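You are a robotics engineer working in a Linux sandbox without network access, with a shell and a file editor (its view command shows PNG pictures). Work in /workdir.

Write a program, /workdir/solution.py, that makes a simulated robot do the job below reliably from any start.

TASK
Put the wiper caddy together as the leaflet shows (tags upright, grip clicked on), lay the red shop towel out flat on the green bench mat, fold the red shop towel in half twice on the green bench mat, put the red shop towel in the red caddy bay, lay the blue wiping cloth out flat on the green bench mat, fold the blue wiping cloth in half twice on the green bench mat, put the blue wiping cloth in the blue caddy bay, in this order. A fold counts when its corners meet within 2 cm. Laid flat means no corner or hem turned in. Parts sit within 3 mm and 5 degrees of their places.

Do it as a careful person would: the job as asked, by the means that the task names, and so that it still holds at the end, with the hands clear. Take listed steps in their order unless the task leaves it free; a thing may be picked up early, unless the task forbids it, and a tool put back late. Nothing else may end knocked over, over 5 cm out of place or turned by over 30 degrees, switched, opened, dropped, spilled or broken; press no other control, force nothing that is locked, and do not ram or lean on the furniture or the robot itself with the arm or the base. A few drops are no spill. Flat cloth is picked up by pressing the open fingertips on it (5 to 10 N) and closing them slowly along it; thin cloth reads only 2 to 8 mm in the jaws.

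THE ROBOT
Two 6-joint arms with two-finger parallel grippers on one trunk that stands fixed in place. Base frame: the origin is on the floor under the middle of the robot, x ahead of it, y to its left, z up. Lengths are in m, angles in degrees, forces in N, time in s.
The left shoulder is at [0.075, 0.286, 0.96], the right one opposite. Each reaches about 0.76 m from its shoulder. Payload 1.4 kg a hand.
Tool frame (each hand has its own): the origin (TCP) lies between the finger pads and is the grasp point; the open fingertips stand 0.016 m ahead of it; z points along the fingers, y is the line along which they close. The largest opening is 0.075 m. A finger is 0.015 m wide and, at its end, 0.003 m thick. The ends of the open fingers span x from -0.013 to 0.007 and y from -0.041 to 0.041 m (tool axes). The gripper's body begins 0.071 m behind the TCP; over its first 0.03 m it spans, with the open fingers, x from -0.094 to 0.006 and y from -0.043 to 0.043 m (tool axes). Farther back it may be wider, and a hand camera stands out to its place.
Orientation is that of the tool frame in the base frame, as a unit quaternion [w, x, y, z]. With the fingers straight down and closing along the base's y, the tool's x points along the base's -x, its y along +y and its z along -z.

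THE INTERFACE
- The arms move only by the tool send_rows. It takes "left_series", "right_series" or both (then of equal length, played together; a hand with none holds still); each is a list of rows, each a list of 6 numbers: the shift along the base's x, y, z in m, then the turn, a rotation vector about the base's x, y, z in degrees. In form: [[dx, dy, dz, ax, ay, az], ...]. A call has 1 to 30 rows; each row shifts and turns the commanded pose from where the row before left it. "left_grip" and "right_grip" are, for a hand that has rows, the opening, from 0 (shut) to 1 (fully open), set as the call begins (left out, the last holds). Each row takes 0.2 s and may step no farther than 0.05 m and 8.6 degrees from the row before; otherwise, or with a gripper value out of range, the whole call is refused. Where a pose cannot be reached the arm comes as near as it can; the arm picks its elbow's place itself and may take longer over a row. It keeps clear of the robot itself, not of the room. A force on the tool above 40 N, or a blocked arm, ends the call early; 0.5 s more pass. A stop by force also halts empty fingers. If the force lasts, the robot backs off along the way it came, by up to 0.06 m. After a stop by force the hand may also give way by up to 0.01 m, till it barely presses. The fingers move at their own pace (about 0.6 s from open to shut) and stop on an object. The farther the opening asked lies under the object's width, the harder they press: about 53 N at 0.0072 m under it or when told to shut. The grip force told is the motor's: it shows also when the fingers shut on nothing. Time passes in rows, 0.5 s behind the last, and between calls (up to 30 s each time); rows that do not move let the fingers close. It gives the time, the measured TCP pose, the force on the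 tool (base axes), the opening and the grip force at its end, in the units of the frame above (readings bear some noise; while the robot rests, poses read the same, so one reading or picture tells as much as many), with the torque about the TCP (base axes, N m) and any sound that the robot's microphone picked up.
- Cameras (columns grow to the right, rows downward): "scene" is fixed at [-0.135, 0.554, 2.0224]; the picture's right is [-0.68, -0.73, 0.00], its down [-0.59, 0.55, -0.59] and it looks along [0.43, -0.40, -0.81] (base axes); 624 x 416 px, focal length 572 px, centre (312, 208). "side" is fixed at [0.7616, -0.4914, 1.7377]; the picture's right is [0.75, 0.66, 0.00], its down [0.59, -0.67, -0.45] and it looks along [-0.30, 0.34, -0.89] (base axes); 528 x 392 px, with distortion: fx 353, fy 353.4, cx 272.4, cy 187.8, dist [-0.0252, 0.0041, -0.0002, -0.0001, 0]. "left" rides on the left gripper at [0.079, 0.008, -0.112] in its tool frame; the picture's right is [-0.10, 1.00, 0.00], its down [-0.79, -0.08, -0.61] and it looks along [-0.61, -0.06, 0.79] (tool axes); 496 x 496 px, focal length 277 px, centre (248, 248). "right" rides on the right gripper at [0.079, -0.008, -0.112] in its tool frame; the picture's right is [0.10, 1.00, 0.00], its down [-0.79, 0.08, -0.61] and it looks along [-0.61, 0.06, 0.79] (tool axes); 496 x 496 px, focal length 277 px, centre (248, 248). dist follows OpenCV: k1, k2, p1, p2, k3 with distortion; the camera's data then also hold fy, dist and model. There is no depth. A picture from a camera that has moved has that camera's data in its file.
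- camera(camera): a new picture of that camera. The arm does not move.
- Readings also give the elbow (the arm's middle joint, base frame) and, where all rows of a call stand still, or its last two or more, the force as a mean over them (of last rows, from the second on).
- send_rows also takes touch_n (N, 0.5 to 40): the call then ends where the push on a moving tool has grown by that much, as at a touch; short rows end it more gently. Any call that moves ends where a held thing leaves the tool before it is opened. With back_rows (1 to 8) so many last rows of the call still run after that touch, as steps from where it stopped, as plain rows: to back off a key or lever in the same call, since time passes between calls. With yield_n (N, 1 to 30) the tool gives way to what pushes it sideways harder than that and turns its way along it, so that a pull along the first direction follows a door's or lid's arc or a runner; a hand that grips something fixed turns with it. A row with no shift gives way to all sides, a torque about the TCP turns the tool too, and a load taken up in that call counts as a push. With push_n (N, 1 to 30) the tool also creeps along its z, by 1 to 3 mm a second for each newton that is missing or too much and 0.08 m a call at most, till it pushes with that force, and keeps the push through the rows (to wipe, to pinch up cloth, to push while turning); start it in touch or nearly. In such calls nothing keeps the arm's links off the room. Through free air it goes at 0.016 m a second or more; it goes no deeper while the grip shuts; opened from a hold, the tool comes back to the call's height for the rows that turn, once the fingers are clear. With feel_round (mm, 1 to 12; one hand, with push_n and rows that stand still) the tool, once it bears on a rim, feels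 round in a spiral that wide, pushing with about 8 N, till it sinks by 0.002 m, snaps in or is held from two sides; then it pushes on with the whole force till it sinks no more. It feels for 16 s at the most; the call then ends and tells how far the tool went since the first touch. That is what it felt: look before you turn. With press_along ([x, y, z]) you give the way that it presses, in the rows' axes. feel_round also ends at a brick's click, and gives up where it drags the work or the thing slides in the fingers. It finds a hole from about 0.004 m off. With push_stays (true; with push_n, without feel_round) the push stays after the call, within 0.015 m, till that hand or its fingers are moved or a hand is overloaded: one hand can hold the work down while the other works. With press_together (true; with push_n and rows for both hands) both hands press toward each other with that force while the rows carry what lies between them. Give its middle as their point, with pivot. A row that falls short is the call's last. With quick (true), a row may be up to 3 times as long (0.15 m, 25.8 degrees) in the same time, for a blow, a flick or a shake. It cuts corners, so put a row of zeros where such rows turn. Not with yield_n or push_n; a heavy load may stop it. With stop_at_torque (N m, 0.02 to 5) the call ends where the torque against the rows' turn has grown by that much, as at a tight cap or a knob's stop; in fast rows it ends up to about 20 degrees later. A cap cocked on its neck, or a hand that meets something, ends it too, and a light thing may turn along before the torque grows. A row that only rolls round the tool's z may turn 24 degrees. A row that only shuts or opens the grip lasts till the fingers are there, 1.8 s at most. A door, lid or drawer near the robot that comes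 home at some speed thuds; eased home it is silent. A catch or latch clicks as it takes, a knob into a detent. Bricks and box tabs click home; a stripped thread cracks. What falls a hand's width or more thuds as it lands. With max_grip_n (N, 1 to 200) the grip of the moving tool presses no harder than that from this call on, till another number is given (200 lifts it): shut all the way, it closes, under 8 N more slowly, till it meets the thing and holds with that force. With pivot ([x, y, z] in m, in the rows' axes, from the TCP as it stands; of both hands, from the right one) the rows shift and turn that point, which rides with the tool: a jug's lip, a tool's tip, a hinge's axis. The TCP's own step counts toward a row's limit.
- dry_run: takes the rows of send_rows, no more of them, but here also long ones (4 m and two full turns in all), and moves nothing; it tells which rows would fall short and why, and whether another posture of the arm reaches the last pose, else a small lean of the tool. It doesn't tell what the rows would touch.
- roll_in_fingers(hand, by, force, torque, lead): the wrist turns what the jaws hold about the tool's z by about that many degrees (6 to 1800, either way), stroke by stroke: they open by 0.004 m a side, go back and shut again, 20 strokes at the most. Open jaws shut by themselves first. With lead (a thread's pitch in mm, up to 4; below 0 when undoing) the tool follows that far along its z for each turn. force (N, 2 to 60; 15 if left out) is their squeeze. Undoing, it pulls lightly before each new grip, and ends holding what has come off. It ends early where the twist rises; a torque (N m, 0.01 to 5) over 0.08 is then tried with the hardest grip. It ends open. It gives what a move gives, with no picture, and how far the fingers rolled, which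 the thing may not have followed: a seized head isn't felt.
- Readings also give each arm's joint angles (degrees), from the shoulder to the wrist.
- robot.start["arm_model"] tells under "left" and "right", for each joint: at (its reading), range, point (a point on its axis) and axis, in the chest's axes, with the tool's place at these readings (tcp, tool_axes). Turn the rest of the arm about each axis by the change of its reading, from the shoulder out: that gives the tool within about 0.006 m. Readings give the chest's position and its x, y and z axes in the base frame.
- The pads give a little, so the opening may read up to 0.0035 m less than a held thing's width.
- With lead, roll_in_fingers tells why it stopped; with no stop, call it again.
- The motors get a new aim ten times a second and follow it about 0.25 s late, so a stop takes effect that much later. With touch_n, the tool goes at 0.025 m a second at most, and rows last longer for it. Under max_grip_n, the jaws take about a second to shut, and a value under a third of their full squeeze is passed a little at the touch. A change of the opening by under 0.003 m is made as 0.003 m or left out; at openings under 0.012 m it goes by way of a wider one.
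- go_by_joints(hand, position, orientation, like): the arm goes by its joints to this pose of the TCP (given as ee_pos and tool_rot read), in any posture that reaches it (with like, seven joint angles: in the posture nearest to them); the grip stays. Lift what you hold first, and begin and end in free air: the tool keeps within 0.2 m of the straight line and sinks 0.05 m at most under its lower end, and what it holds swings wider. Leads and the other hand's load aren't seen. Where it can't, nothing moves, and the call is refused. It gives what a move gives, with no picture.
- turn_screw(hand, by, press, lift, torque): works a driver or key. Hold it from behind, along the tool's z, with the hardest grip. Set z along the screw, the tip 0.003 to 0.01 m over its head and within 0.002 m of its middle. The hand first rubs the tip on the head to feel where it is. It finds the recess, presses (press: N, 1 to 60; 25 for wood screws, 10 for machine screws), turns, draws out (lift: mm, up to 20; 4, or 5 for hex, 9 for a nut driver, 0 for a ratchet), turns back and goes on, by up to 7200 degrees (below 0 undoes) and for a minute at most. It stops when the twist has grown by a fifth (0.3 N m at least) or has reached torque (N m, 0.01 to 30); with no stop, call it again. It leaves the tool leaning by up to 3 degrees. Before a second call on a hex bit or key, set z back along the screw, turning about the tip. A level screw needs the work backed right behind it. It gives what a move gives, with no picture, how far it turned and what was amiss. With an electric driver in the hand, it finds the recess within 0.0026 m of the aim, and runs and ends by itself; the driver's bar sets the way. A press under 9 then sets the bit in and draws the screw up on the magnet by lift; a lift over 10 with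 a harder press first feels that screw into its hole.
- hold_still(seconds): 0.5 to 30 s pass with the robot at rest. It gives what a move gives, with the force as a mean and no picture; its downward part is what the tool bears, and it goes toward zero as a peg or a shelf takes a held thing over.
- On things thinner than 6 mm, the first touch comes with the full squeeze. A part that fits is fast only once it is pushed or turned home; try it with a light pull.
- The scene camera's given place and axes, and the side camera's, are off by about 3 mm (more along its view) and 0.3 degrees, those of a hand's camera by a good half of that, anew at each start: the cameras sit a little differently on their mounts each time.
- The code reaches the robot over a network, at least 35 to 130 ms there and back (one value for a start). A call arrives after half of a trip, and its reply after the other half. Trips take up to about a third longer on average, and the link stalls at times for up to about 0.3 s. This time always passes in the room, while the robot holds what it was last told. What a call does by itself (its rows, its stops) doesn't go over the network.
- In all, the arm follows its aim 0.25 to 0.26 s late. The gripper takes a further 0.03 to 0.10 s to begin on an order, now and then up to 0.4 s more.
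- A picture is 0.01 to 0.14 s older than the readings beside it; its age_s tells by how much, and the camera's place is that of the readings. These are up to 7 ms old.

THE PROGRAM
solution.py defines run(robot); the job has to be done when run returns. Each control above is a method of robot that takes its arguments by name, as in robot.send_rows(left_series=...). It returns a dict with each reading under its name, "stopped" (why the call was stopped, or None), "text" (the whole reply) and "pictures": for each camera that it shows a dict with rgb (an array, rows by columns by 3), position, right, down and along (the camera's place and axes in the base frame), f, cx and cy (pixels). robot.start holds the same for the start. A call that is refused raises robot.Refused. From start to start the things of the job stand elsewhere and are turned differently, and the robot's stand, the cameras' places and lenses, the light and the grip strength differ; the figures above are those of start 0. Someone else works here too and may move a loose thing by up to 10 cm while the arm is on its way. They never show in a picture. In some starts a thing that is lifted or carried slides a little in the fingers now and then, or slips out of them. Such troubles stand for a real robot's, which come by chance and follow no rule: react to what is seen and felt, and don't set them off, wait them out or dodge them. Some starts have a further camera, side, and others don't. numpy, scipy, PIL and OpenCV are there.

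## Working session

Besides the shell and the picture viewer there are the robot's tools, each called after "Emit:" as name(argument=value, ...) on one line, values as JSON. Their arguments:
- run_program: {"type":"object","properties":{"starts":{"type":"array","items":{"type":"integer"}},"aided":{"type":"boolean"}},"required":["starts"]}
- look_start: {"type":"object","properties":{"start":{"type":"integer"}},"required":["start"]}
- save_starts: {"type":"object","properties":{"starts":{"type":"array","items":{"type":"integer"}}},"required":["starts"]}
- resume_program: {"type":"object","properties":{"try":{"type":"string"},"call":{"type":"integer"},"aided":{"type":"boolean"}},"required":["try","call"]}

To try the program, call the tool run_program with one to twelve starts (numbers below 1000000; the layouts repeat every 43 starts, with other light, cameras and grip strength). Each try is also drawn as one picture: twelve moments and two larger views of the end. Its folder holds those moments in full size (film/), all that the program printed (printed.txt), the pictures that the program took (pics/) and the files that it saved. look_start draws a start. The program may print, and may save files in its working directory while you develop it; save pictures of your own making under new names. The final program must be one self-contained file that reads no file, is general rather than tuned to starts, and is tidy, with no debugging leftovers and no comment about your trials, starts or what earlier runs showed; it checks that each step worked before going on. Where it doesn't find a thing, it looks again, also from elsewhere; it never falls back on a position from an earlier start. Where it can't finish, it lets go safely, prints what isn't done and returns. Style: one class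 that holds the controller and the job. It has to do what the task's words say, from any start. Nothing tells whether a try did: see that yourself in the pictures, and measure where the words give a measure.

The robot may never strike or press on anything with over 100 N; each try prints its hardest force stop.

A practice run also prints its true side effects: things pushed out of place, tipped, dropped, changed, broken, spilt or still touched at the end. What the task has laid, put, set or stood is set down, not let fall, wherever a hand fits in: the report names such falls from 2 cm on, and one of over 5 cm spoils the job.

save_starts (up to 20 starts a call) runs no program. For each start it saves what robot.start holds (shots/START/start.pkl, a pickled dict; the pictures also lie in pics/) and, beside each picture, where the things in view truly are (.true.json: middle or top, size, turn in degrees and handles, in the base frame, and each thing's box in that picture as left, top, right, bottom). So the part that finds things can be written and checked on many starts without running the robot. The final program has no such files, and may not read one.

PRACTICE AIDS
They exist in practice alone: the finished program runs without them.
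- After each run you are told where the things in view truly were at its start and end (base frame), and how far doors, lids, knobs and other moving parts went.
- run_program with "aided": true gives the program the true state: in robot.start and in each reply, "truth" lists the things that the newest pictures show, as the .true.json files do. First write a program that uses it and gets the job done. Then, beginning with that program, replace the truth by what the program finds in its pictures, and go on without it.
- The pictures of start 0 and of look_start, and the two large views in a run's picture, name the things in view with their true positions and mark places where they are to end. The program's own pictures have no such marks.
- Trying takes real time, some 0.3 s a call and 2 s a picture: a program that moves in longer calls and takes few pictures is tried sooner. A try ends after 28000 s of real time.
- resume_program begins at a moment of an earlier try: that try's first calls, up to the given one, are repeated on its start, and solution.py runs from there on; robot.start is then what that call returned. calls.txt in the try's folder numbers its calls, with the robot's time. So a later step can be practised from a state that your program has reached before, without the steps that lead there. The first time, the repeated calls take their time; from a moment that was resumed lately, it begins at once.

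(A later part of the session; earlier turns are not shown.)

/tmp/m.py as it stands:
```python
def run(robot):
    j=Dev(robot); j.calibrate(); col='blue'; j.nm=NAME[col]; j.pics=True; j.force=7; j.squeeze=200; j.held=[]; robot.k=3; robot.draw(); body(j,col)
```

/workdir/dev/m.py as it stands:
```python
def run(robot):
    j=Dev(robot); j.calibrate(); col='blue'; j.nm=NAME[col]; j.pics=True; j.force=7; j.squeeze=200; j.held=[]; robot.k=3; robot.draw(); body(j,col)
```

```bash
cd /workdir; cat src/50_fold.py
```

```text
    # ------------------------------------------------------------ spreading a cloth

    def draw_out(self, cloth):
        """Lift a heap by a jutting corner and trail it across the mat; gives the places where it was let go."""
        hand = 'left' if cloth['middle'][1] > 0.0 else 'right'
        choices = []
        for corner in cloth['corners']:
            for cost, poses, _ in self.pinch_stances(hand, cloth, corner['point'] + 0.02 * corner['inward'], 0.05)[:1]:
                merit = length(corner['point'] - cloth['middle']) + 0.06 * corner_merit(corner) - 0.012 * cost
                choices.append((merit + self.random.normal(0, 0.005), poses[0]))
        if not choices:
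            raise RuntimeError(f"the {cloth['colour']} cloth is out of reach")
        pose = max(choices, key=lambda choice: choice[0])[1]
        self.park(OTHER[hand])
        self.plan({hand: pose})
        if self.pinch({hand: pose}, 0.05):
            side = SIDE[hand]
            route = [at_height(0.6 * cloth['middle'] + 0.4 * pose[0][:2], 0.4), (0, -0.13 * side, 0.41),
                     (0, 0.12 * side, 0.06), (0, 0.16 * side, 0.026)]
            self.move({hand: [self.reach_down(hand, point) for point in route]})
        self.let_go([hand], 0.05)
        return [self.tips(hand)[:2]]

    def plan_lay(self, cloth, handled):
        """Both hands' poses for pinching the ends of a hem, one not handled just now if possible,
        and the way along x (1 or -1) that this hem faces; None if there is no such pair."""
        hems = [(merit * 0.45 ** sum(any(length(end['point'] - place) < 0.07 for place in handled) for end in ends), *ends)
                for merit, *ends in likely_hems(cloth)]
        best, plan = 0, None
        for merit, a, b in sorted(hems, key=lambda hem: -hem[0])[:5]:
            along = unit(b['point'] - a['point'])
            inward = np.array([-along[1], along[0]])
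            ends = [end['point'] + 0.018 * end['inward'] + (PINCH_WIDTH / 2 + self.H - 0.013) * inward for end in (a, b)]
            for left, right in (ends, ends[::-1]):
                if merit > best and abs(wrap(heading(left - right) - 90)) < (100 if cloth['area'] < 0.045 else 55):
                    poses, cost = self.best_stance({
                        'left': self.pinch_stances('left', cloth, left, PINCH_WIDTH, heading(right - left)),
                        'right': self.pinch_stances('right', cloth, right, PINCH_WIDTH, heading(left - right))})
                    if merit / (1 + 0.1 * cost) > best:
                        best = merit / (1 + 0.1 * cost)
                        plan = {hand: path[0] for hand, path in poses.items()}, np.sign(cross(inward, right - left))
        return plan

    def lay_out(self, grips, way):
        """Lift the cloth by the ends of a hem, pull that taut, trail the cloth onto the mat
        and wipe the hem flat; gives the places where it was let go."""
        self.plan(grips)
        if not self.pinch(grips, PINCH_WIDTH):
            self.put_down(HANDS)
            return [pose[0][:2] for pose in grips.values()]
        line = self.tips('left') - self.tips('right')
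        swing = wrap(90 - heading(line))
        yaws = {hand: np.clip(self.wrist_state(hand, grips[hand])[3] + swing + 28 * SIDE[hand], -85, 85) - 28 * SIDE[hand]
                for hand in HANDS}
        leans = {'left': 16 * (yaws['left'] < -60), 'right': 6 * (yaws['right'] > 60)}
        middle = np.array([np.clip(0.4 - self.bench[0][0], -0.018, 0.018), 0.01 + max(0, length(line) - 0.25) / 2, 0])
        ahead, hanging, width = way * X, CLOTH_SIDE - PINCH_WIDTH - self.H, min(length(line), 0.3)
        trail = dict.fromkeys(HANDS, 0)

        def step(along, height, tilt=0, opening=0.0, force=None):
            poses = {}
            for hand in HANDS:
                point = middle + along * ahead + SIDE[hand] * width / 2 * Y
                across = (tipped(tilt * ahead) @ hand_rotation(yaws[hand]))[:, 1]
                finger = across * np.sign(across @ ahead) * opening / 2
                pose = self.over_cloth(hand, point - finger, height - finger[2], yaws[hand], leans[hand], tilt * ahead)
                poses[hand] = shifted(pose if force is None else self.pushing(hand, pose, force), trail[hand])
            return poses

        self.follow([{hand: shifted(self.aim(hand), 0.08 * Z) for hand in HANDS}, step(-0.08, hanging + 0.07)])
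        trail = {hand: self.trail(hand) * [1, 0, 1] for hand in HANDS}
        for _ in range(5):
            width += 0.025
            self.follow([step(-0.08, hanging + 0.07)], speed=0.1)
            reached = length(self.tips('left') - self.tips('right'))
            if width - reached > 0.015 or width > 0.3:
                break
        width = reached + 0.012
        say('PINCH width', round(reached, 3), [self.opening(hand) for hand in HANDS], way, yaws)
        if self.brush == 2:
            self.follow([step(0.07, hanging + 0.05), step(0.07, hanging + 0.015), step(0.0, hanging - 0.045),
                         step(-0.15, hanging - 0.045), step(-0.17, hanging + 0.03)])
        if self.brush:
            self.follow([step(-0.17, hanging + 0.04), step(-0.17, hanging + 0.015), step(-0.11, hanging - 0.045),
                         step(0.06, hanging - 0.045), step(0.07, hanging + 0.05)])
        landing = hanging - CLOTH_SIDE / 2 - 0.45 * self.H - 0.0165
        self.follow([step(-0.17, hanging + 0.06), step(-0.17, hanging + 0.015), step(-0.125, hanging - 0.02),
                     step(landing - 0.025, self.H + 0.025, -15), step(landing, self.H + 0.008, -15)], speed=0.18)
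        trail = {hand: self.trail(hand) * [1, 0, 1] for hand in HANDS}
        down, wiping = landing - self.sweep, 4 * (0.7 * ahead - Z)
        self.follow([step(down, 0.002, -15), step(down, 0, 0, 0, -4 * Z), step(down, 0, self.tilt + 8, 0.005, -4 * Z)], speed=0.04, spin=25)
        self.follow([step(down + 0.04, 0, self.tilt, 0.064, wiping), step(CLOTH_SIDE / 2 - self.H, 0, self.tilt - 1, 0.064, wiping)],
                    speed=0.04, openings=dict.fromkeys(HANDS, 0.06))
        self.follow([{hand: shifted(self.pose(hand), rise * Z) for hand in HANDS} for rise in (0.015, 0.08)], speed=0.12)
        return [np.array([0.11 * way, 0.12 * side]) for side in (1, -1)]

    def stretch(self, tips, side):
        """Slide both corners of a hem outward to where they belong; tells whether the hands could reach them."""
        first, second, third, fourth = np.roll(tips, -side, 0)
        along = unit(second - first + third - fourth)
        outward = np.array([along[1], -along[0]])
        middle = (third + fourth) / 2
        middle = middle + max(CLOTH_SIDE - 0.003, CLOTH_SIDE / 2 - 0.012 - middle @ outward) * outward
        lines = [(tip - 0.007 * (way * along + outward), middle + way * (CLOTH_SIDE / 2 - 0.002) * along)
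                 for tip, way in ((first, -1), (second, 1))]
        lines.sort(key=lambda line: -line[0] @ [outward[1], 1])
        return self.stroke(dict(zip(HANDS, lines)))

    # ------------------------------------------------------------ folding and stowing

    def fold_once(self, cloth):
        """Lift the flat cloth by the middle of its left and right hems, and trail it onto the mat away from the robot."""
        corners = cloth_corners(cloth)
        ends = {'left': corners[:2].mean(0) - [self.lead, 0], 'right': corners[2:].mean(0) - [self.lead, 0]}
        inward = {hand: unit(ends[OTHER[hand]] - ends[hand]) for hand in HANDS}
        grips = self.best_stance({hand: self.stances(hand, [(0, heading(inward[hand]), [ends[hand] + 0.017 * inward[hand]])], PINCH_WIDTH)
                                  for hand in HANDS})[0]
        if grips is None:
            return False
        self.plan({hand: path[0] for hand, path in grips.items()})
        if not self.pinch({hand: path[0] for hand, path in grips.items()}, PINCH_WIDTH):
            return self.put_down(HANDS)
        width = length(self.tips('left') - self.tips('right'))
        hanging, spine = (CLOTH_SIDE - PINCH_WIDTH) / 2, np.clip(0.455 - self.bench[0][0], -0.02, 0.12)
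        trail = dict.fromkeys(HANDS, 0)

        def step(along, height, tilt=0, stretch=0.012):
            return {hand: shifted(self.over_cloth(hand, (spine + along, 0.015 + SIDE[hand] * (width + stretch) / 2), height,
                                                  -90 * SIDE[hand], 11 + 7 * SIDE[hand], tilt * X), trail[hand]) for hand in HANDS}

        self.follow([{hand: shifted(self.aim(hand), 0.11 * Z) for hand in HANDS}, step(-hanging - 0.045, hanging + 0.02)], speed=0.12)
        self.shot('up1')
        trail = {hand: self.trail(hand) * [1, 0, 1] for hand in HANDS}
        self.follow([step(-hanging - 0.04, hanging + 0.006), step(0.01 - hanging, hanging - 0.015),
                     step(-0.03, 0.03, 35), step(0, 0.006, 35)], speed=0.1)
        held = self.holds_cloth(HANDS)
        self.follow([step(0, 0.009, 35, 0)], openings=dict.fromkeys(HANDS, 0.016), rest=1)
        self.follow([step(0.02, 0.025, 35, 0), step(0.02, 0.1, 18, 0)], speed=0.1)
        return held

    def take_hems(self, colour, hem, ahead):
        """Pinch both hems of the strip with the left hand; gives the place, or None if that failed.
        A pinch catches only the layers that it touches, so the upper hem is first pushed back off the lower one."""
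        def at(inside, height=0.0):
            return self.over_cloth('left', hem + inside * ahead, height, heading(ahead), 20)

        self.hover({'left': at(0.016)}, PINCH_WIDTH)
        for attempt in range(6):
            trail = self.trail('left')
            lower, upper = hem_edges(self.picture('left'), colour, hem, ahead)
            if not -0.02 < lower < 0.025:
                break
            if upper - lower < 0.0095:
                self.press({'left': at(upper + 0.017)}, 2)
                self.move({'left': shifted(self.pushing('left', at(lower + 0.035), 2 * (0.6 * ahead - Z)), trail)}, speed=0.04)
                for _ in range(4):
                    lower, upper = hem_edges(self.picture('left'), colour, hem, ahead)
                    if upper - lower > 0.0137 + 0.001 * attempt:
                        break
                    self.shift(['left'], min(0.005, 0.0155 + 0.001 * attempt + lower - upper) * ahead, speed=0.04)
                self.move({'left': [shifted(self.pose('left'), 0.012 * Z), at(upper - 0.002, 0.012)]}, speed=0.08)
                continue
            inside = max(upper - 0.004, lower + 0.008)
            self.press({'left': at(inside)}, PINCH_FORCE)
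            self.set_fingers({'left': 0.0})
            self.move({'left': at(inside, 0.02)}, speed=0.08, openings={'left': 0.0})
            view = self.picture('left')
            below = hem + (lower + 0.004) * ahead + np.linspace(-0.01, 0.01, 9)[:, None] * np.cross(Z, ahead)
            say('PINCHH', self.opening('left'), sample(view[colour], project(view, below))); self.corners('hem')
            if self.holds_cloth(['left']) and sample(view[colour], project(view, below)).mean() < 0.8:
                return hem + inside * ahead
            self.press({'left': at(inside)}, 2)
            self.set_fingers({'left': PINCH_WIDTH})
            self.move({'left': [shifted(self.pose('left'), 0.012 * Z), at(inside, 0.014)]}, speed=0.08)
        self.shift(['left'], 0.08 * Z)
        return None

    def fold_again(self, cloth):
        """Lift the strip by the middle of its hems and of its spine, and trail it onto the mat toward the right."""
        corners = np.c_[cloth_corners(cloth), np.full(4, CLOTH_TOP)]
        left = unit(corners[0] + corners[1] - corners[2] - corners[3])
        ahead, yaw = np.cross(left, Z), heading(left) - 90
        stances = self.stances('right', [(0, yaw, [corners[::3].mean(0) - 0.028 * ahead])], PINCH_WIDTH)
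        if not stances:
            return False
        far = stances[0][1][0]
        self.park('right')
        hem = self.take_hems(cloth['colour'], corners[1:3].mean(0), ahead)
        if hem is None:
            return False
        turns = sorted(itertools.product(range(0, 56, 5), range(0, 46, 5), range(-30, 31, 15)),
                       key=lambda choice: np.hypot(choice[0], choice[1] - 20) + 0.7 * abs(choice[2]))
        aside = (shifted(self.on_cloth(hem, tipped(tilt * left) @ hand_rotation(yaw + skew, lean)), 0.005 * Z)
                 for tilt, lean, skew in turns)
        aside = next((pose for pose in aside if self.room('left', pose) > 2 and self.arm_gap({'left': pose, 'right': far}) > 0.014
                      and self.trunk_gap('left', pose) > 0.025 and self.gap_to_things('left', pose, 0) > 0.008), None)
        if aside is None:
            say('PINCH no room')
            return self.put_down(['left'])
        self.move({'left': [shifted(self.aim('left'), -0.01 * Z), aside],
                   'right': [shifted(far, 0.03 * ahead - 0.15 * left + 0.15 * Z), shifted(far, 0.015 * ahead - 0.05 * left + 0.03 * Z)]},
                  openings={'right': PINCH_WIDTH + 0.002})
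        self.move({'right': shifted(far, 0.016 * Z)}, speed=0.1)
        self.press({'right': far}, PINCH_FORCE + 1)
        self.set_fingers({'right': 0.0})
        say('PINCHS', self.opening('right'), self.wrist_state('left', aside).round(), self.wrist_state('right', far).round()); self.shot('spine', ['right'])
        if not self.holds_cloth(HANDS):
            return self.put_down(HANDS)
        width, middle = length(self.tips('right') - self.tips('left')), (self.tips('right') + self.tips('left')) / 2
        hanging, end = (CLOTH_SIDE - PINCH_WIDTH) / 2, 0.015

        def step(along, height, tilt, stretch=0.012):
            return {'left': self.over_cloth('left', (middle[0] - (width + stretch) / 2, end - along), height, 0, 20, (45 - tilt) * Y),
                    'right': self.over_cloth('right', (middle[0] + (width + stretch) / 2, end - along), height, 0, 2, -tilt * Y)}

        self.follow([step(end - middle[1], 0.03, 15), step(end - middle[1], 0.11, 23), step(-hanging - 0.05, hanging + 0.02, 30)],
                    speed=0.1, openings=dict.fromkeys(HANDS, 0.0))
        self.shot('up2')
        self.follow([step(-hanging - 0.045, hanging + 0.006, 30), step(0.015 - hanging, hanging - 0.02, 30),
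                     step(-0.03, 0.03, 42), step(0, 0.008, 42)], speed=0.1)
        held = self.holds_cloth(HANDS)
        self.follow([step(0, 0.011, 42, 0)], openings=dict.fromkeys(HANDS, 0.02), rest=1)
        self.follow([step(0.025, 0.025, 42, 0), step(0.025, 0.1, 30, 0)], speed=0.1)
        return held

    def scoop(self, cloth):
        """Slide a finger of the right hand under the spine of the folded cloth and grip all its layers."""
        corners = np.c_[cloth_corners(cloth), np.full(4, MAT_TOP)]
        spine, left = corners[2:].mean(0), unit(corners[0] + corners[1] - corners[2] - corners[3])

        def blade(inside, height, tilt, opening=0.05):
            rotation = tipped(-tilt * left) @ hand_rotation(heading(left) - 90)
            return spine + inside * left + height * Z + rotation @ [0, opening / 2 + 0.003, -FINGERTIP - 0.002], rotation

        tilt = next((tilt for tilt in range(66, 44, -3) if self.room('right', blade(-0.007, 0, tilt)) > 2
                     and self.gap_to_things('right', blade(-0.007, 0, tilt), 0.05) > 0.004), None)
        if tilt is None:
            return False
        self.park('left')
        self.move({'right': [blade(-0.007, 0.09, tilt), blade(-0.007, 0.008, tilt)]}, openings={'right': 0.05}, max_grip_n=200)
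        trail = self.trail('right')
        self.move({'right': shifted(blade(-0.007, -0.003, tilt), trail)}, speed=0.03)
        off = self.pose('right')[0] - blade(-0.007, 0, tilt)[0]
        say('PINCH scoop', tilt, trail, off); self.shot('scoop', ['right'])
        trail[2] += off[2]
        self.move({'right': [shifted(blade(inside, height, tilt), trail) for inside, height in ((-0.004, 0.0015), (self.deep, 0.003))]}, speed=0.06)
        self.shot('in', ['right'])
        self.move({'right': shifted(blade(self.deep, 0.014, tilt - 8), trail)}, speed=0.06)
        self.move({'right': shifted(blade(self.deep + 0.002, 0.026, tilt - 16, 0.0), trail)}, speed=0.05, openings={'right': 0.0}, rest=1)
        say('PINCHE', self.opening('right')); self.shot('shut', ['right'])
        if not self.holds_cloth(['right']):
            return self.put_down(['right'])
        self.move({'right': [blade(0.05, 0.08, 25, 0.0), blade(0.07, 0.16, 10, 0.0), blade(0.0, 0.25, 0, 0.0)]}, speed=0.14)
        return True

    def stow(self, cloth):
        """Carry the folded cloth by its spine, and trail it into its bay over the wall away from the mat."""
        if not self.scoop(cloth):
            return False

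        def step(y, height, tilt=0):
            point = carried(self.caddy, [BAY_X[cloth['colour']] - 0.003, y, 0])
            return {'right': self.over_cloth('right', point, height, heading(self.caddy[1][:, 0]), 14, tilt * self.caddy[1][:, 1])}

        self.follow([step(0.06, 0.25), step(-0.135, 0.23), step(-0.135, 0.16)], speed=0.15)
        self.shot('over', ['right', 'scene'])
        self.follow([step(-0.085, 0.145, 10), step(-0.03, 0.115, 25)], speed=0.08)
        self.shot('rim', ['right', 'scene'])
        self.follow([step(0.005, 0.06, 25), step(0.035, 0.03, 12), step(0.055, 0.014, 0)], speed=0.08)
        self.shot('down', ['right', 'scene'])
        held = self.holds_cloth(['right'])
        self.follow([step(0.055, 0.016)], openings={'right': 0.022}, rest=1)
        self.follow([step(0.052, 0.04), step(0.04, 0.16)], speed=0.1)
        return held
```

```bash
cd /workdir; cat exp/common.py; cat exp/r.py; cat build.sh dev/go.sh; ls dev exp
```

```text
def last_cloth(run,n):
    with open('/workdir/runs/%s/cloths.pkl'%run,'rb') as f:
        while True:
            k,c=pickle.load(f)
            if k==n: return c
def bay_look(j,col):
    j.move({'right':j.view_pose('right',carried(j.caddy,[BAY_X[col],0,0]),0.3)},openings={'right':0}); j.picture('right'); j.corners('bay')
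def run(robot):
    j=Dev(robot); j.calibrate(); j.mark('cal')
    s=int(os.getcwd().split('start')[-1]); col=('red','blue')[s%2]; j.nm=NAME[col]; j.random=np.random.default_rng(s)
    j.lead=(0.0,0.003,0.006)[s%3]; say('VAR',col,j.lead)
    t=j.robot.truth['carry grip']; j.parts={'grip':(at_height(j.true('carry grip'),0),turn(Z,t['yaw']))} if 'mock' not in os.getcwd() else {}
    body(j,col,400)
def body(j,col,T):
    t0=j.reading['time']; folds=None; handled=j.draw_out(j.whole_cloth(col,[])); st=0
    while True:
        cloth=j.survey(col); tips,blunt,short,dent=hem_faults(cloth)
        if folds is not None: folds=next((n for n in (folds+1,folds) if 0<n<3 and lies_folded(cloth,n,0.01)),None)
        if folds is None and blunt.max()<0.007 and abs(short).max()<0.01 and dent.max()<0.008: folds=0
        if j.reading['time']>t0+T-40*(folds is None): break
        if folds is None:
            if cloth['area']>0.058 and st<2 and blunt.max()<0.011:
                need=short+dent+0.5*(np.roll(short,1)+np.roll(short,-1))+[0,0.008,0,0.008]; st+=1
                say('ACT stretch',need.argmax())
                if j.stretch(tips,need.argmax()): continue
            j.H,j.sweep=((0.010,0.014),(0.014,0.016),(0.019,0.026))[j.random.integers(3)]; j.brush=int(j.random.integers(3))*(cloth['area']>0.045); st=0
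            plan=j.plan_lay(cloth,handled); say('ACT lay',j.H,j.brush,plan and plan[1])
            handled=j.lay_out(*plan) if plan else j.draw_out(cloth)
        elif folds==0: j.pics=True; say('ACT fold1'); j.fold_once(cloth)
        elif folds==1: say('ACT fold2'); j.fold_again(cloth)
        else: break
#!/bin/bash
# usage: build.sh [experiment.py]   (no argument: the final program)
cd /workdir
if [ -n "$1" ]; then cat src/[1-8]*.py dev/devtail.py "$@" > solution.py; else cat src/*.py > solution.py; fi
cat src/[1-8]*.py > dev/lib.py
python3 -m py_compile solution.py
cd /workdir; M=dev/m.py; grep -q "calibrate" exp/r.py && M=""
./build.sh "$@" exp/r.py $M && python3 dev/mock.py 1 && ./build.sh "$@" exp/r.py
dev:
__pycache__
acts.py
base0.py
cal004.pkl
cal004b.pkl
crop.py
devtail.py
dv.py
ed.py
f2.py
go.sh
hands.py
kin.py
last.sh
lib.py
logbot.py
m.py
mock.py
parts.py
pin.py
rect.py
roll.py
see.sh
see2.sh
seq.sh
sim0.py
t1.py
t10.py
t11.py
t12.py
t13.py
t14.py
t15.py
t16.py
t17.py
t18.py
t19.py
t2.py
t20.py
t21.py
t22.py
t23.py
t24.py
t25.py
t3.py
t4.py
t5.py
t6.py
t7.py
t8.py
t9.py
tips.py
tops.py
vis0.py
zc.py

exp:
batch1.py
common.py
e1.py
e10.py
e11.py
e12.py
e13.py
e14.py
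e15.py
e16.py
e17.py
e18.py
e19.py
e2.py
e20.py
e3.py
e4.py
e5.py
e6.py
e7.py
e8.py
e9.py
r.py
```

```bash
cd /workdir; cat dev/devtail.py; cat dev/mock.py; cat dev/acts.py dev/f2.py dev/tops.py dev/ed.py; cat exp/e11.py; nproc
```

```text
# ======================= development harness (not part of the final program)
import sys, pickle, time, os, traceback, builtins
sys.path.insert(0, '/workdir/dev')
from logbot import Log
np.set_printoptions(precision=4, suppress=True, linewidth=200)
cv2.setNumThreads(1)
def say(*a):
    with open('dev.txt', 'a') as f: builtins.print(*a, file=f)
class Dev(CaddyJob):
    def __init__(self, robot):
        self.robot = Log(robot); self.reading = robot.start
        if 'right' in robot.start['pictures'] and 'left' in robot.start['pictures']: super().__init__(self.robot)
        self.t0 = time.time(); os.makedirs('st', exist_ok=True)
    def state(self): return {k: v for k, v in self.__dict__.items() if k not in ('robot', 'reading', 't0', 'overview')}
    def mark(self, name=''):
        pickle.dump(self.state(), open('st/%04d.pkl' % self.robot.n, 'wb')); say('### MARK', name, 'call', self.robot.n, 'real %.0f' % (time.time() - self.t0), 'sim', self.reading.get('time'))
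    def restore(self, run, call):
        self.__dict__.update(pickle.load(open('/workdir/runs/%s/st/%04d.pkl' % (run, call), 'rb'))); self.robot.n = call; self.overview = []; self.__dict__.setdefault('parts', {}); self.__dict__.setdefault('leaflet', (np.array([0.25,0,0.0]), turn(Y,30))); self.__dict__.setdefault('gains', {n: np.ones(3, np.float32) for n in ('left','right','scene','side')})
    def send(self, paths, openings=None, **options):
        t = time.time(); goal = {h: p[-1] for h, p in paths.items()}; ok = super().send(paths, openings, **options); r = self.reading
        who = [f.name for f in traceback.extract_stack()[:-1] if f.name not in ('send', 'move', 'shift', 'set_fingers')][-1]
        say(self.robot.n, who, '%dr %.0fs t=%.0f' % (len(next(iter(paths.values()))), time.time() - t, r['time']), *['| %s %s e%s F%s op %.1f/%.0f' % (h[0], (self.pose(h)[0] * 1000).round(1).tolist(), ((self.read_pose(h)[0] - goal[h][0]) * 1000).round(1).tolist(), r[h + '_ft_force'], r[h + '_opening'] * 1000, r[h + '_grip_force']) for h in paths], options or '', '' if ok else 'STOP %s' % r['stopped'])
        extra = [l for l in r['text'].split('\n') if not l.startswith(('time', 'left_', 'right_', 'chest', 'left joints', 'right joints', 'stops so far'))]
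        if extra: say('    >>', extra)
        return ok
    def picture(self, name):
        view = super().picture(name); view['n'] = self.robot.n; self.keep(view); return view
    def keep(self, view):
        with open('views.pkl', 'ab') as f: pickle.dump(dict({k: v for k, v in view.items() if not (isinstance(v, np.ndarray) and v.size > 1000)}, gain=self.gains[view['name']], bench=self.bench, caddy=self.caddy, truth=dict(self.robot.truth), hands={h: (self.pose(h), self.opening(h)) for h in HANDS}), f)
    def look(self, hand):
        before = self.pose(hand); view = super().look(hand); self.keep(view)
        say(self.robot.n, 'look', hand, 'support', view['support'], 'innov', ((view['tool'][0] - before[0]) * 1000).round(1), np.degrees(to_rotvec(view['tool'][1] @ before[1].T)).round(2), '' if not self.caddy else 'caddy %s %.2f' % ((self.caddy[0][:2] * 1000).round(1), heading(self.caddy[1][:, 0])))
        return view
    def true(self, name, key='centre'):
        return np.array(self.robot.truth[name][key]) - np.array(self.robot.truth['green bench mat']['top']) + MAT_TOP * Z
    def report(self, name, held=None):
        self.picture('right')
        t = self.robot.truth; n = {'grip': 'carry grip'}.get(name, name); o = ''
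        if 'wiper caddy' in t:
            c = t['wiper caddy']; R = turn(Z, c['yaw'] + 90); p = R.T @ (np.array(t[n]['centre']) - c['centre']) + [0, 0.004, 0.025 - PART_SIZE[name][2] / 2] - PART_SEAT[name][0]
            o = 'true %s yaw %.0f tilt %s caddy %s' % ((turn(Z, -PART_SEAT[name][1]) @ p * 1000).round(0), wrap(t[n].get('yaw', 0) - c['yaw'] - 90 - PART_SEAT[name][1], 180), t[n].get('tilt'), (self.true('wiper caddy')[:2] * 1000 - [40, -301]).round())
        if held:
            b = compose(inverse(self.seat_of(name)), compose(self.pose('right'), held)); o += ' belief %s %s' % ((b[0] * 1000).round(1), np.degrees(to_rotvec(b[1])).round(1))
        say('REPORT', self.robot.n, name, o)
NAME = {'red': 'red shop towel', 'blue': 'blue wiping cloth'}
def _plan(self, P): pickle.dump((self.seen_n, P), open('plans.pkl', 'ab'))
def _shot(self, t, cams=('left',)):
    if not self.pics: return
    for h in cams: self.picture(h)
    self.corners(t)
def _corners(self, t):
    c = self.true(self.nm, 'own_corners'); say('HANG', t, (c*1000).round().astype(int).tolist(), np.sort(length(c[:, None] - c[None])[np.triu_indices(4, 1)] * 1000).round())
def _whole(self, colour, views):
    n0 = self.robot.n; cloth = CaddyJob.whole_cloth(self, colour, views); self.nm = NAME[colour]; self.seen_n = self.robot.n
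    if cloth:
        cloth['ns'] = [v['n'] for v in views]; pickle.dump((self.robot.n, cloth), open('cloths.pkl', 'ab'))
        try: f = [np.round(x * 1000).astype(int).tolist() for x in (rectangle_faults(cloth, 0, 0) if cloth['area'] < 0.045 else hem_faults(cloth)[1:])]
        except Exception as e: f = repr(e)
        say('TOP', self.robot.n, colour, '%.4f' % cloth['area'], self.robot.truth.get(self.nm, {}).get('lies_open'), f, 't=%.0f' % self.reading['time'])
        if self.nm in self.robot.truth: self.corners('top')
        self.mark('seen')
    return cloth
Dev.plan, Dev.shot, Dev.corners, Dev.whole_cloth = _plan, _shot, _corners, _whole
Dev.pics = False; Dev.seen_n = 0; Dev.random = np.random.default_rng(0); Dev.H = 0.014; Dev.sweep = 0.014; Dev.tilt = 7; Dev.fol = 0.028
Dev.deep = 0.017
Dev.lead = 0.0
"""kinematic mock: python3 dev/mock.py [start]"""
import sys,os,pickle,shutil,numpy as np,cv2,time
sys.path.insert(0,'/workdir'); import solution as S
from scipy.spatial.transform import Rotation as Ro
class Refused(Exception): pass
class Mock:
    Refused=Refused
    def __init__(s):
        s.st=pickle.load(open('/workdir/shots/0/start.pkl','rb')); s.t=0; s.P={}; s.op={h:0.075 for h in S.HANDS}
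        for h in S.HANDS:
            w,x,y,z=s.st[h+'_tool_rot']; s.P[h]=(np.array(s.st[h+'_ee_pos']),Ro.from_quat([x,y,z,w]).as_matrix())
        s.mount={h:S.compose(S.inverse(s.P[h]),S.CaddyJob.given_camera(s.st['pictures'][h])) for h in S.HANDS}
        s.rng=np.random.default_rng(0); s.k=0; s.draw(); s.start=dict(s.read(),pictures={c:s.pic(c) for c in s.st['pictures']})
    def draw(s):
        s.map=np.full((1600,1200,3),170,np.uint8)
        def poly(p,c): cv2.fillPoly(s.map,[((np.array(p)+[0.425,0.8])*1000).astype(np.int32)],c)
        sq=np.array([[1,1],[-1,1],[-1,-1],[1,-1]])
        poly(sq*0.165,(50,120,90)); poly(sq*S.PATCH_HALF+[0.04-0.097,-0.305],(190,50,50)); poly(sq*S.PATCH_HALF+[0.04+0.097,-0.305],(60,100,200))
        c=(170,60,60) if int(sys.argv[1] if len(sys.argv)>1 else 0)%2==0 else (60,100,190)
        if s.k==0: poly(sq*0.07+s.rng.normal(0,0.02,(4,2))+[-0.06,0.33],c)
        else: poly(sq*0.13@S.turn(S.Z,s.rng.normal(0,20)/s.k**2)[:2,:2]+s.rng.normal(0,0.03,(4,2))/s.k**3,c)
    def pic(s,c):
        p=dict(s.st['pictures'][c]); cam=S.compose(s.P[c],s.mount[c]) if c in S.HANDS else S.CaddyJob.given_camera(p)
        p['position']=cam[0]; p['right'],p['down'],p['along']=cam[1].T; H,W=p['rgb'].shape[:2]
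        v={'camera':cam,'focus':np.array([p['f']]*2),'centre':np.array([p['cx'],p['cy']])-0.5,'lens':np.array(p.get('dist',[0,0])[:2],float)}
        g=S.on_plane(v,np.dstack(np.meshgrid(np.arange(W),np.arange(H))),0.743)
        p['rgb']=cv2.GaussianBlur(cv2.remap(s.map,((g[...,:2]+[0,0.8])*1000).astype(np.float32),None,1,borderValue=(150,150,150)),(0,0),0.7); return p
    def truth(s):
        return [dict(name=n,centre=[0.4,0,0.75],top=[0.425,0,0.742],own_corners=[[0.4,0,0.75]]*4,lies_open=0.5,yaw=0,tilt=0) for n in ('green bench mat','red shop towel','blue wiping cloth','divider','red tag','blue tag','carry grip')]
    def read(s,stopped=None):
        r={'time':s.t,'stopped':stopped,'text':'time','pictures':{},'truth':s.truth()}
        for h in S.HANDS:
            x,y,z,w=Ro.from_matrix(s.P[h][1]).as_quat(); r.update({h+'_ee_pos':s.P[h][0].tolist(),h+'_tool_rot':[w,x,y,z],h+'_opening':max(0.0015,s.op[h]),h+'_grip_force':50,h+'_ft_force':[0,0,0],h+'_moment':[0,0,0]})
        return r
    def camera(s,camera): return {'pictures':{camera:s.pic(camera)},'truth':s.truth()}
    def hold_still(s,seconds): s.t+=seconds; return s.read()
    def send_rows(s,**k):
        laid=False
        for h in S.HANDS:
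            rows=k.get(h+'_series',[]); assert len(rows)<=30
            if h+'_grip' in k:
                assert rows; laid|=s.op[h]==0 and k[h+'_grip']>0 and s.P[h][0][2]<0.78; s.op[h]=k[h+'_grip']*0.075
            for r in rows:
                f=3 if k.get('quick') else 1
                assert S.length(r[:3])<=0.05*f and S.length(r[3:])<=8.6*f
                s.P[h]=S.nudged(s.P[h],np.r_[r[:3],np.radians(r[3:])])
            if rows: n=len(rows)
        if laid: s.k+=1; s.draw()
        s.t+=0.6+0.2*n; return s.read()
d='/tmp/mock/x_start%s'%(sys.argv[1] if len(sys.argv)>1 else 0); shutil.rmtree(d,True); os.makedirs(d); os.chdir(d)
t=time.time(); m=Mock(); S.run(m); print('ok sim %.0f real %.0f'%(m.t,time.time()-t))
"""acts.py run : one line per start with actions and results"""
import sys,glob,re
for d in sorted(glob.glob('/workdir/runs/%s_start*'%sys.argv[1]),key=lambda d:int(d.split('start')[1])):
    o=[]
    for l in open(d+'/dev.txt'):
        w=l.split()
        if l.startswith('TOP') and len(w)>4: o.append('%s/%s'%(w[1],w[4].lstrip('0')))
        elif l.startswith('ACT'): o.append('['+' '.join(w[1:]).replace('0.0','').replace('1.0','').replace('stretch','S').replace('lay ','L')+']')
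        elif 'STOP' in l: o.append('!'+w[1])
    print(d.split('start')[1]+':',''.join(o))
import sys,glob,re,numpy as np
for d in sorted(glob.glob('/workdir/runs/%s_start*'%sys.argv[1]),key=lambda d:int(d.split('start')[1])):
    o=[];on=False
    for l in open(d+'/dev.txt'):
        w=l.split()
        if l.startswith('VAR'): var=l[4:-1]
        if l.startswith('ACT'): on='fold' in l or 'stow' in l; o+=['\n  '+w[1]]*on
        elif not on: continue
        elif l.startswith('PINCH edges'): a=[np.median([float(x) for x in g.split()]) for g in re.findall(r'\[(.*?)\]',l)]; o.append('%g:%g'%(a[0],a[1]))
        elif l.startswith('PINCHH'): o.append('H%.1f/%d'%(float(w[1])*1000,l.split('[')[1].count('1')))
        elif l.startswith('PINCHS'): o.append('S%.1f'%(float(w[1])*1000))
        elif l.startswith('HANG') and w[1] in sys.argv[2].split(','): o.append(w[1]+l[l.index('[['):l.index(']]')].replace(' ','').replace('],[',' ').replace('[[','(')+')')
    if o: print(d.split('start')[1],var,' '.join(o))
"""tops.py run starts... : rectified surveys, one row per start (robot at the bottom)"""
from dv import *
def allp(f):
    out=[]
    try:
        with open(f,'rb') as h:
            while True: out.append(pickle.load(h))
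    except Exception: return out
def topview(vs,lo=(-0.24,-0.21),hi=(0.21,0.24),step=0.002):
    G=level_grid(lo,hi,step,CLOTH_TOP)[::-1,::-1]; im=np.zeros(G.shape); best=np.full(G.shape[:2],9.0)
    for v in vs:
        if 'image' not in v: fill(v)
        px=project(v,G); d=np.where(sample(v['clear'].astype(np.float32),px)>0.99,length(G-v['camera'][0]),9.0)
        m=d<best; im[m]=sample(v['image'],px)[m]; best=np.minimum(best,d)
    px=lambda p:(int((G[0,0,1]-p[1])/step),int((G[0,0,0]-p[0])/step))
    return bgr(im),px
if __name__=='__main__':
    rows=[]; step=float(sys.argv[2]); N=int(sys.argv[3])
    for s in sys.argv[4:]:
        run='%s_start%s'%(sys.argv[1],s); V=views(run,False); C=allp('/workdir/runs/%s/cloths.pkl'%run); P=dict(allp('/workdir/runs/%s/plans.pkl'%run)); row=[]
        for n,c in C:
            ns=c.get('ns') or [k for k in V if n-5<=k<=n and 'tool' in V[k] and V[k]['tool'][0][2]>0.15]
            im,px=topview([V[k] for k in ns],step=step); nm=NAME[c['colour']]
            if nm in V[n]['truth']:
                for k,p in enumerate(true(V[n],nm,'own_corners')): cv2.circle(im,px(p),2,[(0,255,255),(255,255,255),(0,0,0),(255,0,255)][k],-1)
            for h,pose in P.get(n,{}).items(): cv2.line(im,px(carried(pose,[0,0.016,0.016])),px(carried(pose,[0,-0.016,0.016])),(0,255,0),1)
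            row.append(label(im,'%s/%d %.2f'%(s,n,V[n]['truth'].get(nm,{}).get('lies_open',0))))
        rows+=row+[row[0]*0]*(-len(row)%N)
    cv2.imwrite('/workdir/v/a.png',montage(rows,N))
def sub(f,a,b,c=1):
    f='/workdir/'+f; s=open(f).read(); assert s.count(a)>=1,(f,a); open(f,'w').write(s.replace(a,b) if c==0 else s.replace(a,b,c))
def between(f,a,b,new):
    f='/workdir/'+f; s=open(f).read(); i=s.index(a); k=s.index(b,i) if b else len(s); open(f,'w').write(s[:i]+new+s[k:])
HEAD,PARTS,CORE,ASM,CLOTH,FOLD=['src/'+n+'.py' for n in '10_head 15_parts 20_core 30_assembly 40_cloth 50_fold'.split()]
def run(robot):
    j=Dev(robot); j.calibrate(); j.mark('cal')
    for name in PART_SIZE:
        try: say('DONE',name,j.assemble(name) is not None); j.report(name)
        except RuntimeError as e: say('ERR',e)
        j.mark(name)
    j.fly({h:j.park_pose(h) for h in HANDS}); j.mark('end')
2
```

View /workdir/start0/pics/000_scene.png

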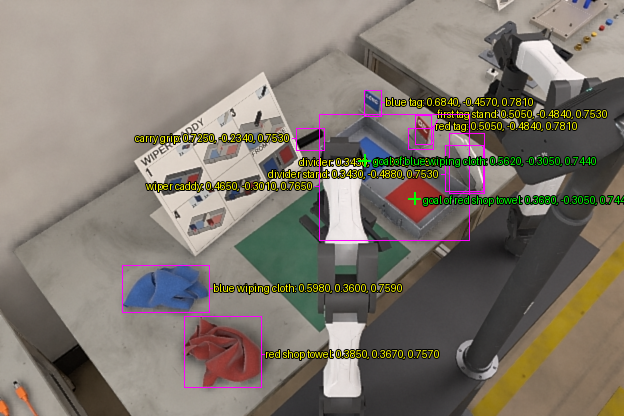

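```bash
cd /workdir; ls -la exp/e1[2-9].py exp/e20.py; for f in 16 17 18 19 20; do echo "== $f"; head -c 1500 exp/e$f.py; done; ls runs | sed 's/_start.*//' | uniq -c | tr '\n' ' '
```

```text
-rw-r--r-- 1 agent agent 1786 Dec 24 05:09 exp/e12.py
-rw-r--r-- 1 agent agent 4055 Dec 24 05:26 exp/e13.py
-rw-r--r-- 1 agent agent 3985 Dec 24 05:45 exp/e14.py
-rw-r--r-- 1 agent agent 2650 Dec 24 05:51 exp/e15.py
-rw-r--r-- 1 agent agent 3372 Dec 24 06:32 exp/e16.py
-rw-r--r-- 1 agent agent 5715 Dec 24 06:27 exp/e17.py
-rw-r--r-- 1 agent agent 2502 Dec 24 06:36 exp/e18.py
-rw-r--r-- 1 agent agent 3179 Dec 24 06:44 exp/e19.py
-rw-r--r-- 1 agent agent 1280 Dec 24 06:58 exp/e20.py
== 16
def C(j,t): 
    c=j.true(j.nm,'own_corners'); say('HANG',t,c.round(3).tolist(),np.sort(length(c[:,None]-c[None])[np.triu_indices(4,1)]*1000).round())
def shot(j,t,hands=HANDS):
    for h in hands: j.picture(h)
    C(j,t)
def sides(cloth):
    c=cloth_corners(cloth); return (length(c-np.roll(c,-1,0))*1000).round(1)
def fold1(j,cloth,way=1,W=0.036,roll=35):
    c=cloth_corners(cloth); l,r=(c[0]+c[1])/2,(c[2]+c[3])/2; u=unit(r-l); T={'left':l+0.017*u,'right':r-0.017*u}
    P,cost=j.best_stance({h:j.stances(h,[(0,heading(SIDE[h]*u),[T[h]])],W) for h in HANDS}); P={h:p[0] for h,p in P.items()}
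    pickle.dump((j.robot.n,P),open('plans.pkl','ab'))
    ok=j.pinch(P,W); say('PINCHA',ok,[j.opening(h) for h in HANDS]); got=length(j.tips('left')-j.tips('right')); w=got+0.012
    def one(h,x,z,w,roll):
        for lean in range(18 if h=='left' else 4,-31,-5):
            pose=j.within_reach(h,shifted(j.on_cloth([x,0.015+SIDE[h]*w/2],turn(Y,roll*way)@hand_rotation(-90*SIDE[h],lean)),z*Z),2.0,FINGERTIP)
            if j.trunk_gap(h,pose)>0.02: break
        return shifted(pose,trail[h])
    def B(s,z,roll=0): return {h:one(h,end+s*way,z,w,roll) for h in HANDS}
    L=(CLOTH_SIDE-W)/2; end=0.455-j.bench[0][0]; trail={h:np.zeros(3) for h in HANDS}
    go(j,[{h:shifted(j.aim(h),0.11*Z) for h in HANDS},B(-L-0.045,L+0.02)],speed=0.12); shot(j,'up')
    trail={h:(j.aim(h)[0]-j.pose(h)[0])*[1,0,1] for h in HANDS}
    go(j,[B(-L-0.04,L+0.006),B(-L+0.01,L-0.015),B(-0.03,0.03,roll),B(0,0.006,roll)],== 17
def last_cloth(run,n):
    with open('/workdir/runs/%s/cloths.pkl'%run,'rb') as f:
        while True:
            k,c=pickle.load(f)
            if k==n: return c
def edge_pose(j,h,e,inward,W,gap,roll,lean,yaw):
    """outer finger on the mat, gap outside the edge point e"""
    n=at_height(inward,0); R=turn(np.cross(n,Z),roll)@hand_rotation(yaw,lean); half=R[:,1]*np.sign(R[:,1]@n)*W/2
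    return shifted(j.on_cloth(e-gap*inward,R),half-0.002*Z)
def edge_test(j,cloth,y,W,roll,plough,bias,force=7,h='right',lean=10):
    O=cloth['outline']; near=O[abs(O[:,1]-y)<0.008]; e=np.array([near[:,0].max(),y]); n=np.array([-1.0,0]); N=at_height(n,0)
    P=edge_pose(j,h,e,n,W,0.006,roll,lean,-90*SIDE[h])
    j.hover({h:P},W); trail=j.aim(h)[0]-j.pose(h)[0]; j.press({h:P},force); shot(j,'pressed',[h])
    if plough or bias: j.move({h:shifted(j.pushing(h,shifted(P,plough*N),bias*N-force*Z),trail)},speed=0.03); shot(j,'plough',[h])
    j.set_fingers({h:0.0}); say('PINCHE',y,j.opening(h),j.tips(h)[0]-e[0]); shot(j,'shut',[h])
    j.move({h:shifted((j.pose(h)[0],P[1]),0.025*Z)},speed=0.06); shot(j,'lift',HANDS)
    j.shift([h],-0.02*Z,speed=0.06); j.let_go([h],0.02)
def fold2b(j,cloth,W=0.06,roll=45):
    c=cloth_corners(cloth); u=unit(c[0]+c[1]-c[2]-c[3]); n=np.array([u[1],-u[0]]); h='right'; yaw=heading(n)
    j.move({'left':j.view_pose('left',[0.04,0.02,0.03],0.36,-60,60)})
    P={h:j.stances(h,[(0,yaw,[(c[1]+c[2])/2+0.014*n])],W)[0][1][0]}
    ok=j.pinch(P,W); say('PINCHB',ok,j.opening(h))== 18
def hem_at(j,h,col,p,n):
    """where the cloth begins on the line through p along n"""
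    v=j.picture(h); s=np.arange(-0.04,0.04,0.0005); u=np.array([-n[1],n[0]])
    G=np.array([[at_height(p+a*n+b*u,CLOTH_TOP) for a in s] for b in (-0.018,-0.009,0,0.009,0.018)]); px=project(v,G)
    m=sample(v[col].astype(np.float32),px); e=[s[(r>0.5).argmax()] for r in m]; say('PINCH hem',np.round(np.array(e)*1000,1)); return p+np.median(e)*n
def fold2m(j,cloth,W=0.036,far='right',push=0.022,pf=2.0):
    c=cloth_corners(cloth); u=unit(c[0]+c[1]-c[2]-c[3]); n=np.array([u[1],-u[0]]); near=OTHER[far]; yaw=heading(n); N=at_height(n,0); col=cloth['colour']; s=SIDE[far]
    spine,hem=(c[0]+c[3])/2,(c[1]+c[2])/2
    def H(h,p,z=0,roll=0,lean=10,yaw=yaw): return j.within_reach(h,shifted(j.on_cloth(p,turn(toward(yaw),-SIDE[h]*roll)@hand_rotation(yaw,lean)),z*Z),2.0,FINGERTIP)
    j.park(far); j.hover({near:H(near,hem+0.016*n)},W); trail=j.aim(near)[0]-j.pose(near)[0]
    j.press({near:H(near,hem+0.016*n)},pf); j.move({near:shifted(j.pushing(near,H(near,hem+(0.016+push)*n),pf*(0.6*N-Z)),trail)},speed=0.04); shot(j,'pushed',[near])
    j.move({near:[shifted(j.pose(near),0.015*Z),H(near,hem-0.03*n-0.09*s*u,0.05,20)]},speed=0.12)
    sp=spine-0.012*n; P=H(far,sp,lean=4); j.hover({far:P},W+0.008); j.press({far:P},8); j.set_fingers({far:0.0}); say('PINCHS',j.opening(far)); shot(j,'spine',[far])
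    if not j.holds_cloth([far]): return
    j.move({far:[H(far,sp,0.004,lean=4),H(far,sp,0.006,42,0)]},speed=0== 19
def fold2m(j,cloth,W=0.034,far='right',push=0.014,pf=2.0,hl=20):
    c=cloth_corners(cloth); u=unit(c[0]+c[1]-c[2]-c[3]); n=np.array([u[1],-u[0]]); near=OTHER[far]; yaw=heading(n); N=at_height(n,0); col=cloth['colour']; s=SIDE[far]
    spine,hem=(c[0]+c[3])/2+0.003*s*u,(c[1]+c[2])/2+0.003*s*u
    def H0(h,p,z=0,roll=0,lean=hl,yaw=yaw,t=0): return shifted(j.on_cloth(p,turn(toward(yaw),-SIDE[h]*roll)@hand_rotation(yaw+t,lean)),z*Z)
    def H(h,*a,**k): return j.within_reach(h,H0(h,*a,**k),2.0,FINGERTIP)
    j.park(far); j.hover({near:H(near,hem+0.016*n)},W); trail=j.aim(near)[0]-j.pose(near)[0]
    j.press({near:H(near,hem+0.016*n)},pf); j.move({near:shifted(j.pushing(near,H(near,hem+(0.016+push)*n),pf*(0.6*N-Z)),trail)},speed=0.04); shot(j,'pushed',[near])
    j.move({near:[shifted(j.pose(near),0.012*Z),H(near,hem+0.007*n,0.012)]},speed=0.08); hem=hem_at(j,near,col,hem,n); hp=hem+0.008*n
    j.press({near:H(near,hp)},7); j.picture(near); j.set_fingers({near:0.0}); say('PINCHH',j.opening(near)); shot(j,'hem',[near])
    sp=spine-0.026*n; P=H(far,sp,lean=2); B0=j.balls(far,P)
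    o=sorted(itertools.product(range(0,56,5),range(0,46,5),(-30,-15,0,15,30)),key=lambda c:np.hypot(c[0],c[1]-hl)+abs(c[2])*0.7)
    for r,l,t in o:
        Q=H0(near,hp,0.005,r,l,yaw,t)
        if j.room(near,Q)>2 and ball_gap(B0,j.balls(near,Q))>0.014 and j.trunk_gap(near,Q)>0.025 and j.gap_to_things(near,Q,0)>0.008: break
    say('PINCH room',r,l,t,j.wrist_state(far,P).round())
    j.move({near:[H(near,h== 20
def scoop(j,cloth,tilt=60,W=0.045,depth=0.025,force=1.5,hold=False,speed=0.05,finish=True):
    corners = np.c_[cloth_corners(cloth), np.zeros(4)]
    inw = unit(corners[2] + corners[3] - corners[0] - corners[1]); e=corners[:2].mean(0); h='left'; o='right'
    def P(s,z,t,w):
        R=tipped(-t*inw)@hand_rotation(heading(inw)+90); up=R[:,1]*np.sign(R[:,1]@(inw+Z))
        return e+s*inw+(MAT_TOP+z)*Z+(w/2+0.003)*up-0.018*R[:,2],R
    def st(t):
        R=j.pose(h)[1]; up=R[:,1]*np.sign(R[:,1]@(inw+Z)); p=carried(j.pose(h),0.018*Z)-e-(j.opening(h)/2+0.003)*up
        say('PINCHE',t,'op %.1f/%.0f lower %.1f z %.1f'%(1000*j.opening(h),j.reading[h+'_grip_force'],1000*p@inw,1000*p[2]),j.room(h,j.pose(h))); j.shot(t,[h,o])
    j.move({o:j.view_pose(o,e+0.01*Z,0.26,20,58)})
    j.move({h:[P(-0.015,0.08,tilt,W),P(-0.015,0.008,tilt,W)]},openings={h:W}); trail=j.trail(h)
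    j.move({h:[shifted(j.pushing(h,P(-0.015,0,tilt,W),-force*Z),trail),shifted(j.pushing(h,P(depth,0,tilt,W),force*(inw-Z)),trail)]},speed=speed); st('in')
    j.move({h:shifted(P(depth,0.012,tilt-5,W),trail)},speed=0.05)
    j.move({h:shifted(P(depth,0.025,45,0),trail)},speed=0.05,openings={h:0},rest=1); st('shut')
    j.move({h:[P(depth+0.02,0.08,20,0),P(depth+0.04,0.15,0,0)]},speed=0.1); st('hang')
      1 003       4 004       2 005       4 006       1 007      12 008       1 009       1 010       1 011      12 012       1 013       1 014      12 015      12 016      12 017       6 018      12 019       1 020       1 021       8 022       1 023       1 024       1 025       1 026       1 027       1 028       1 029       1 030       1 031       1 032       1 033       1 034       1 035       1 036       1 037       1 038       1 039       1 040       1 041      12 042 
```

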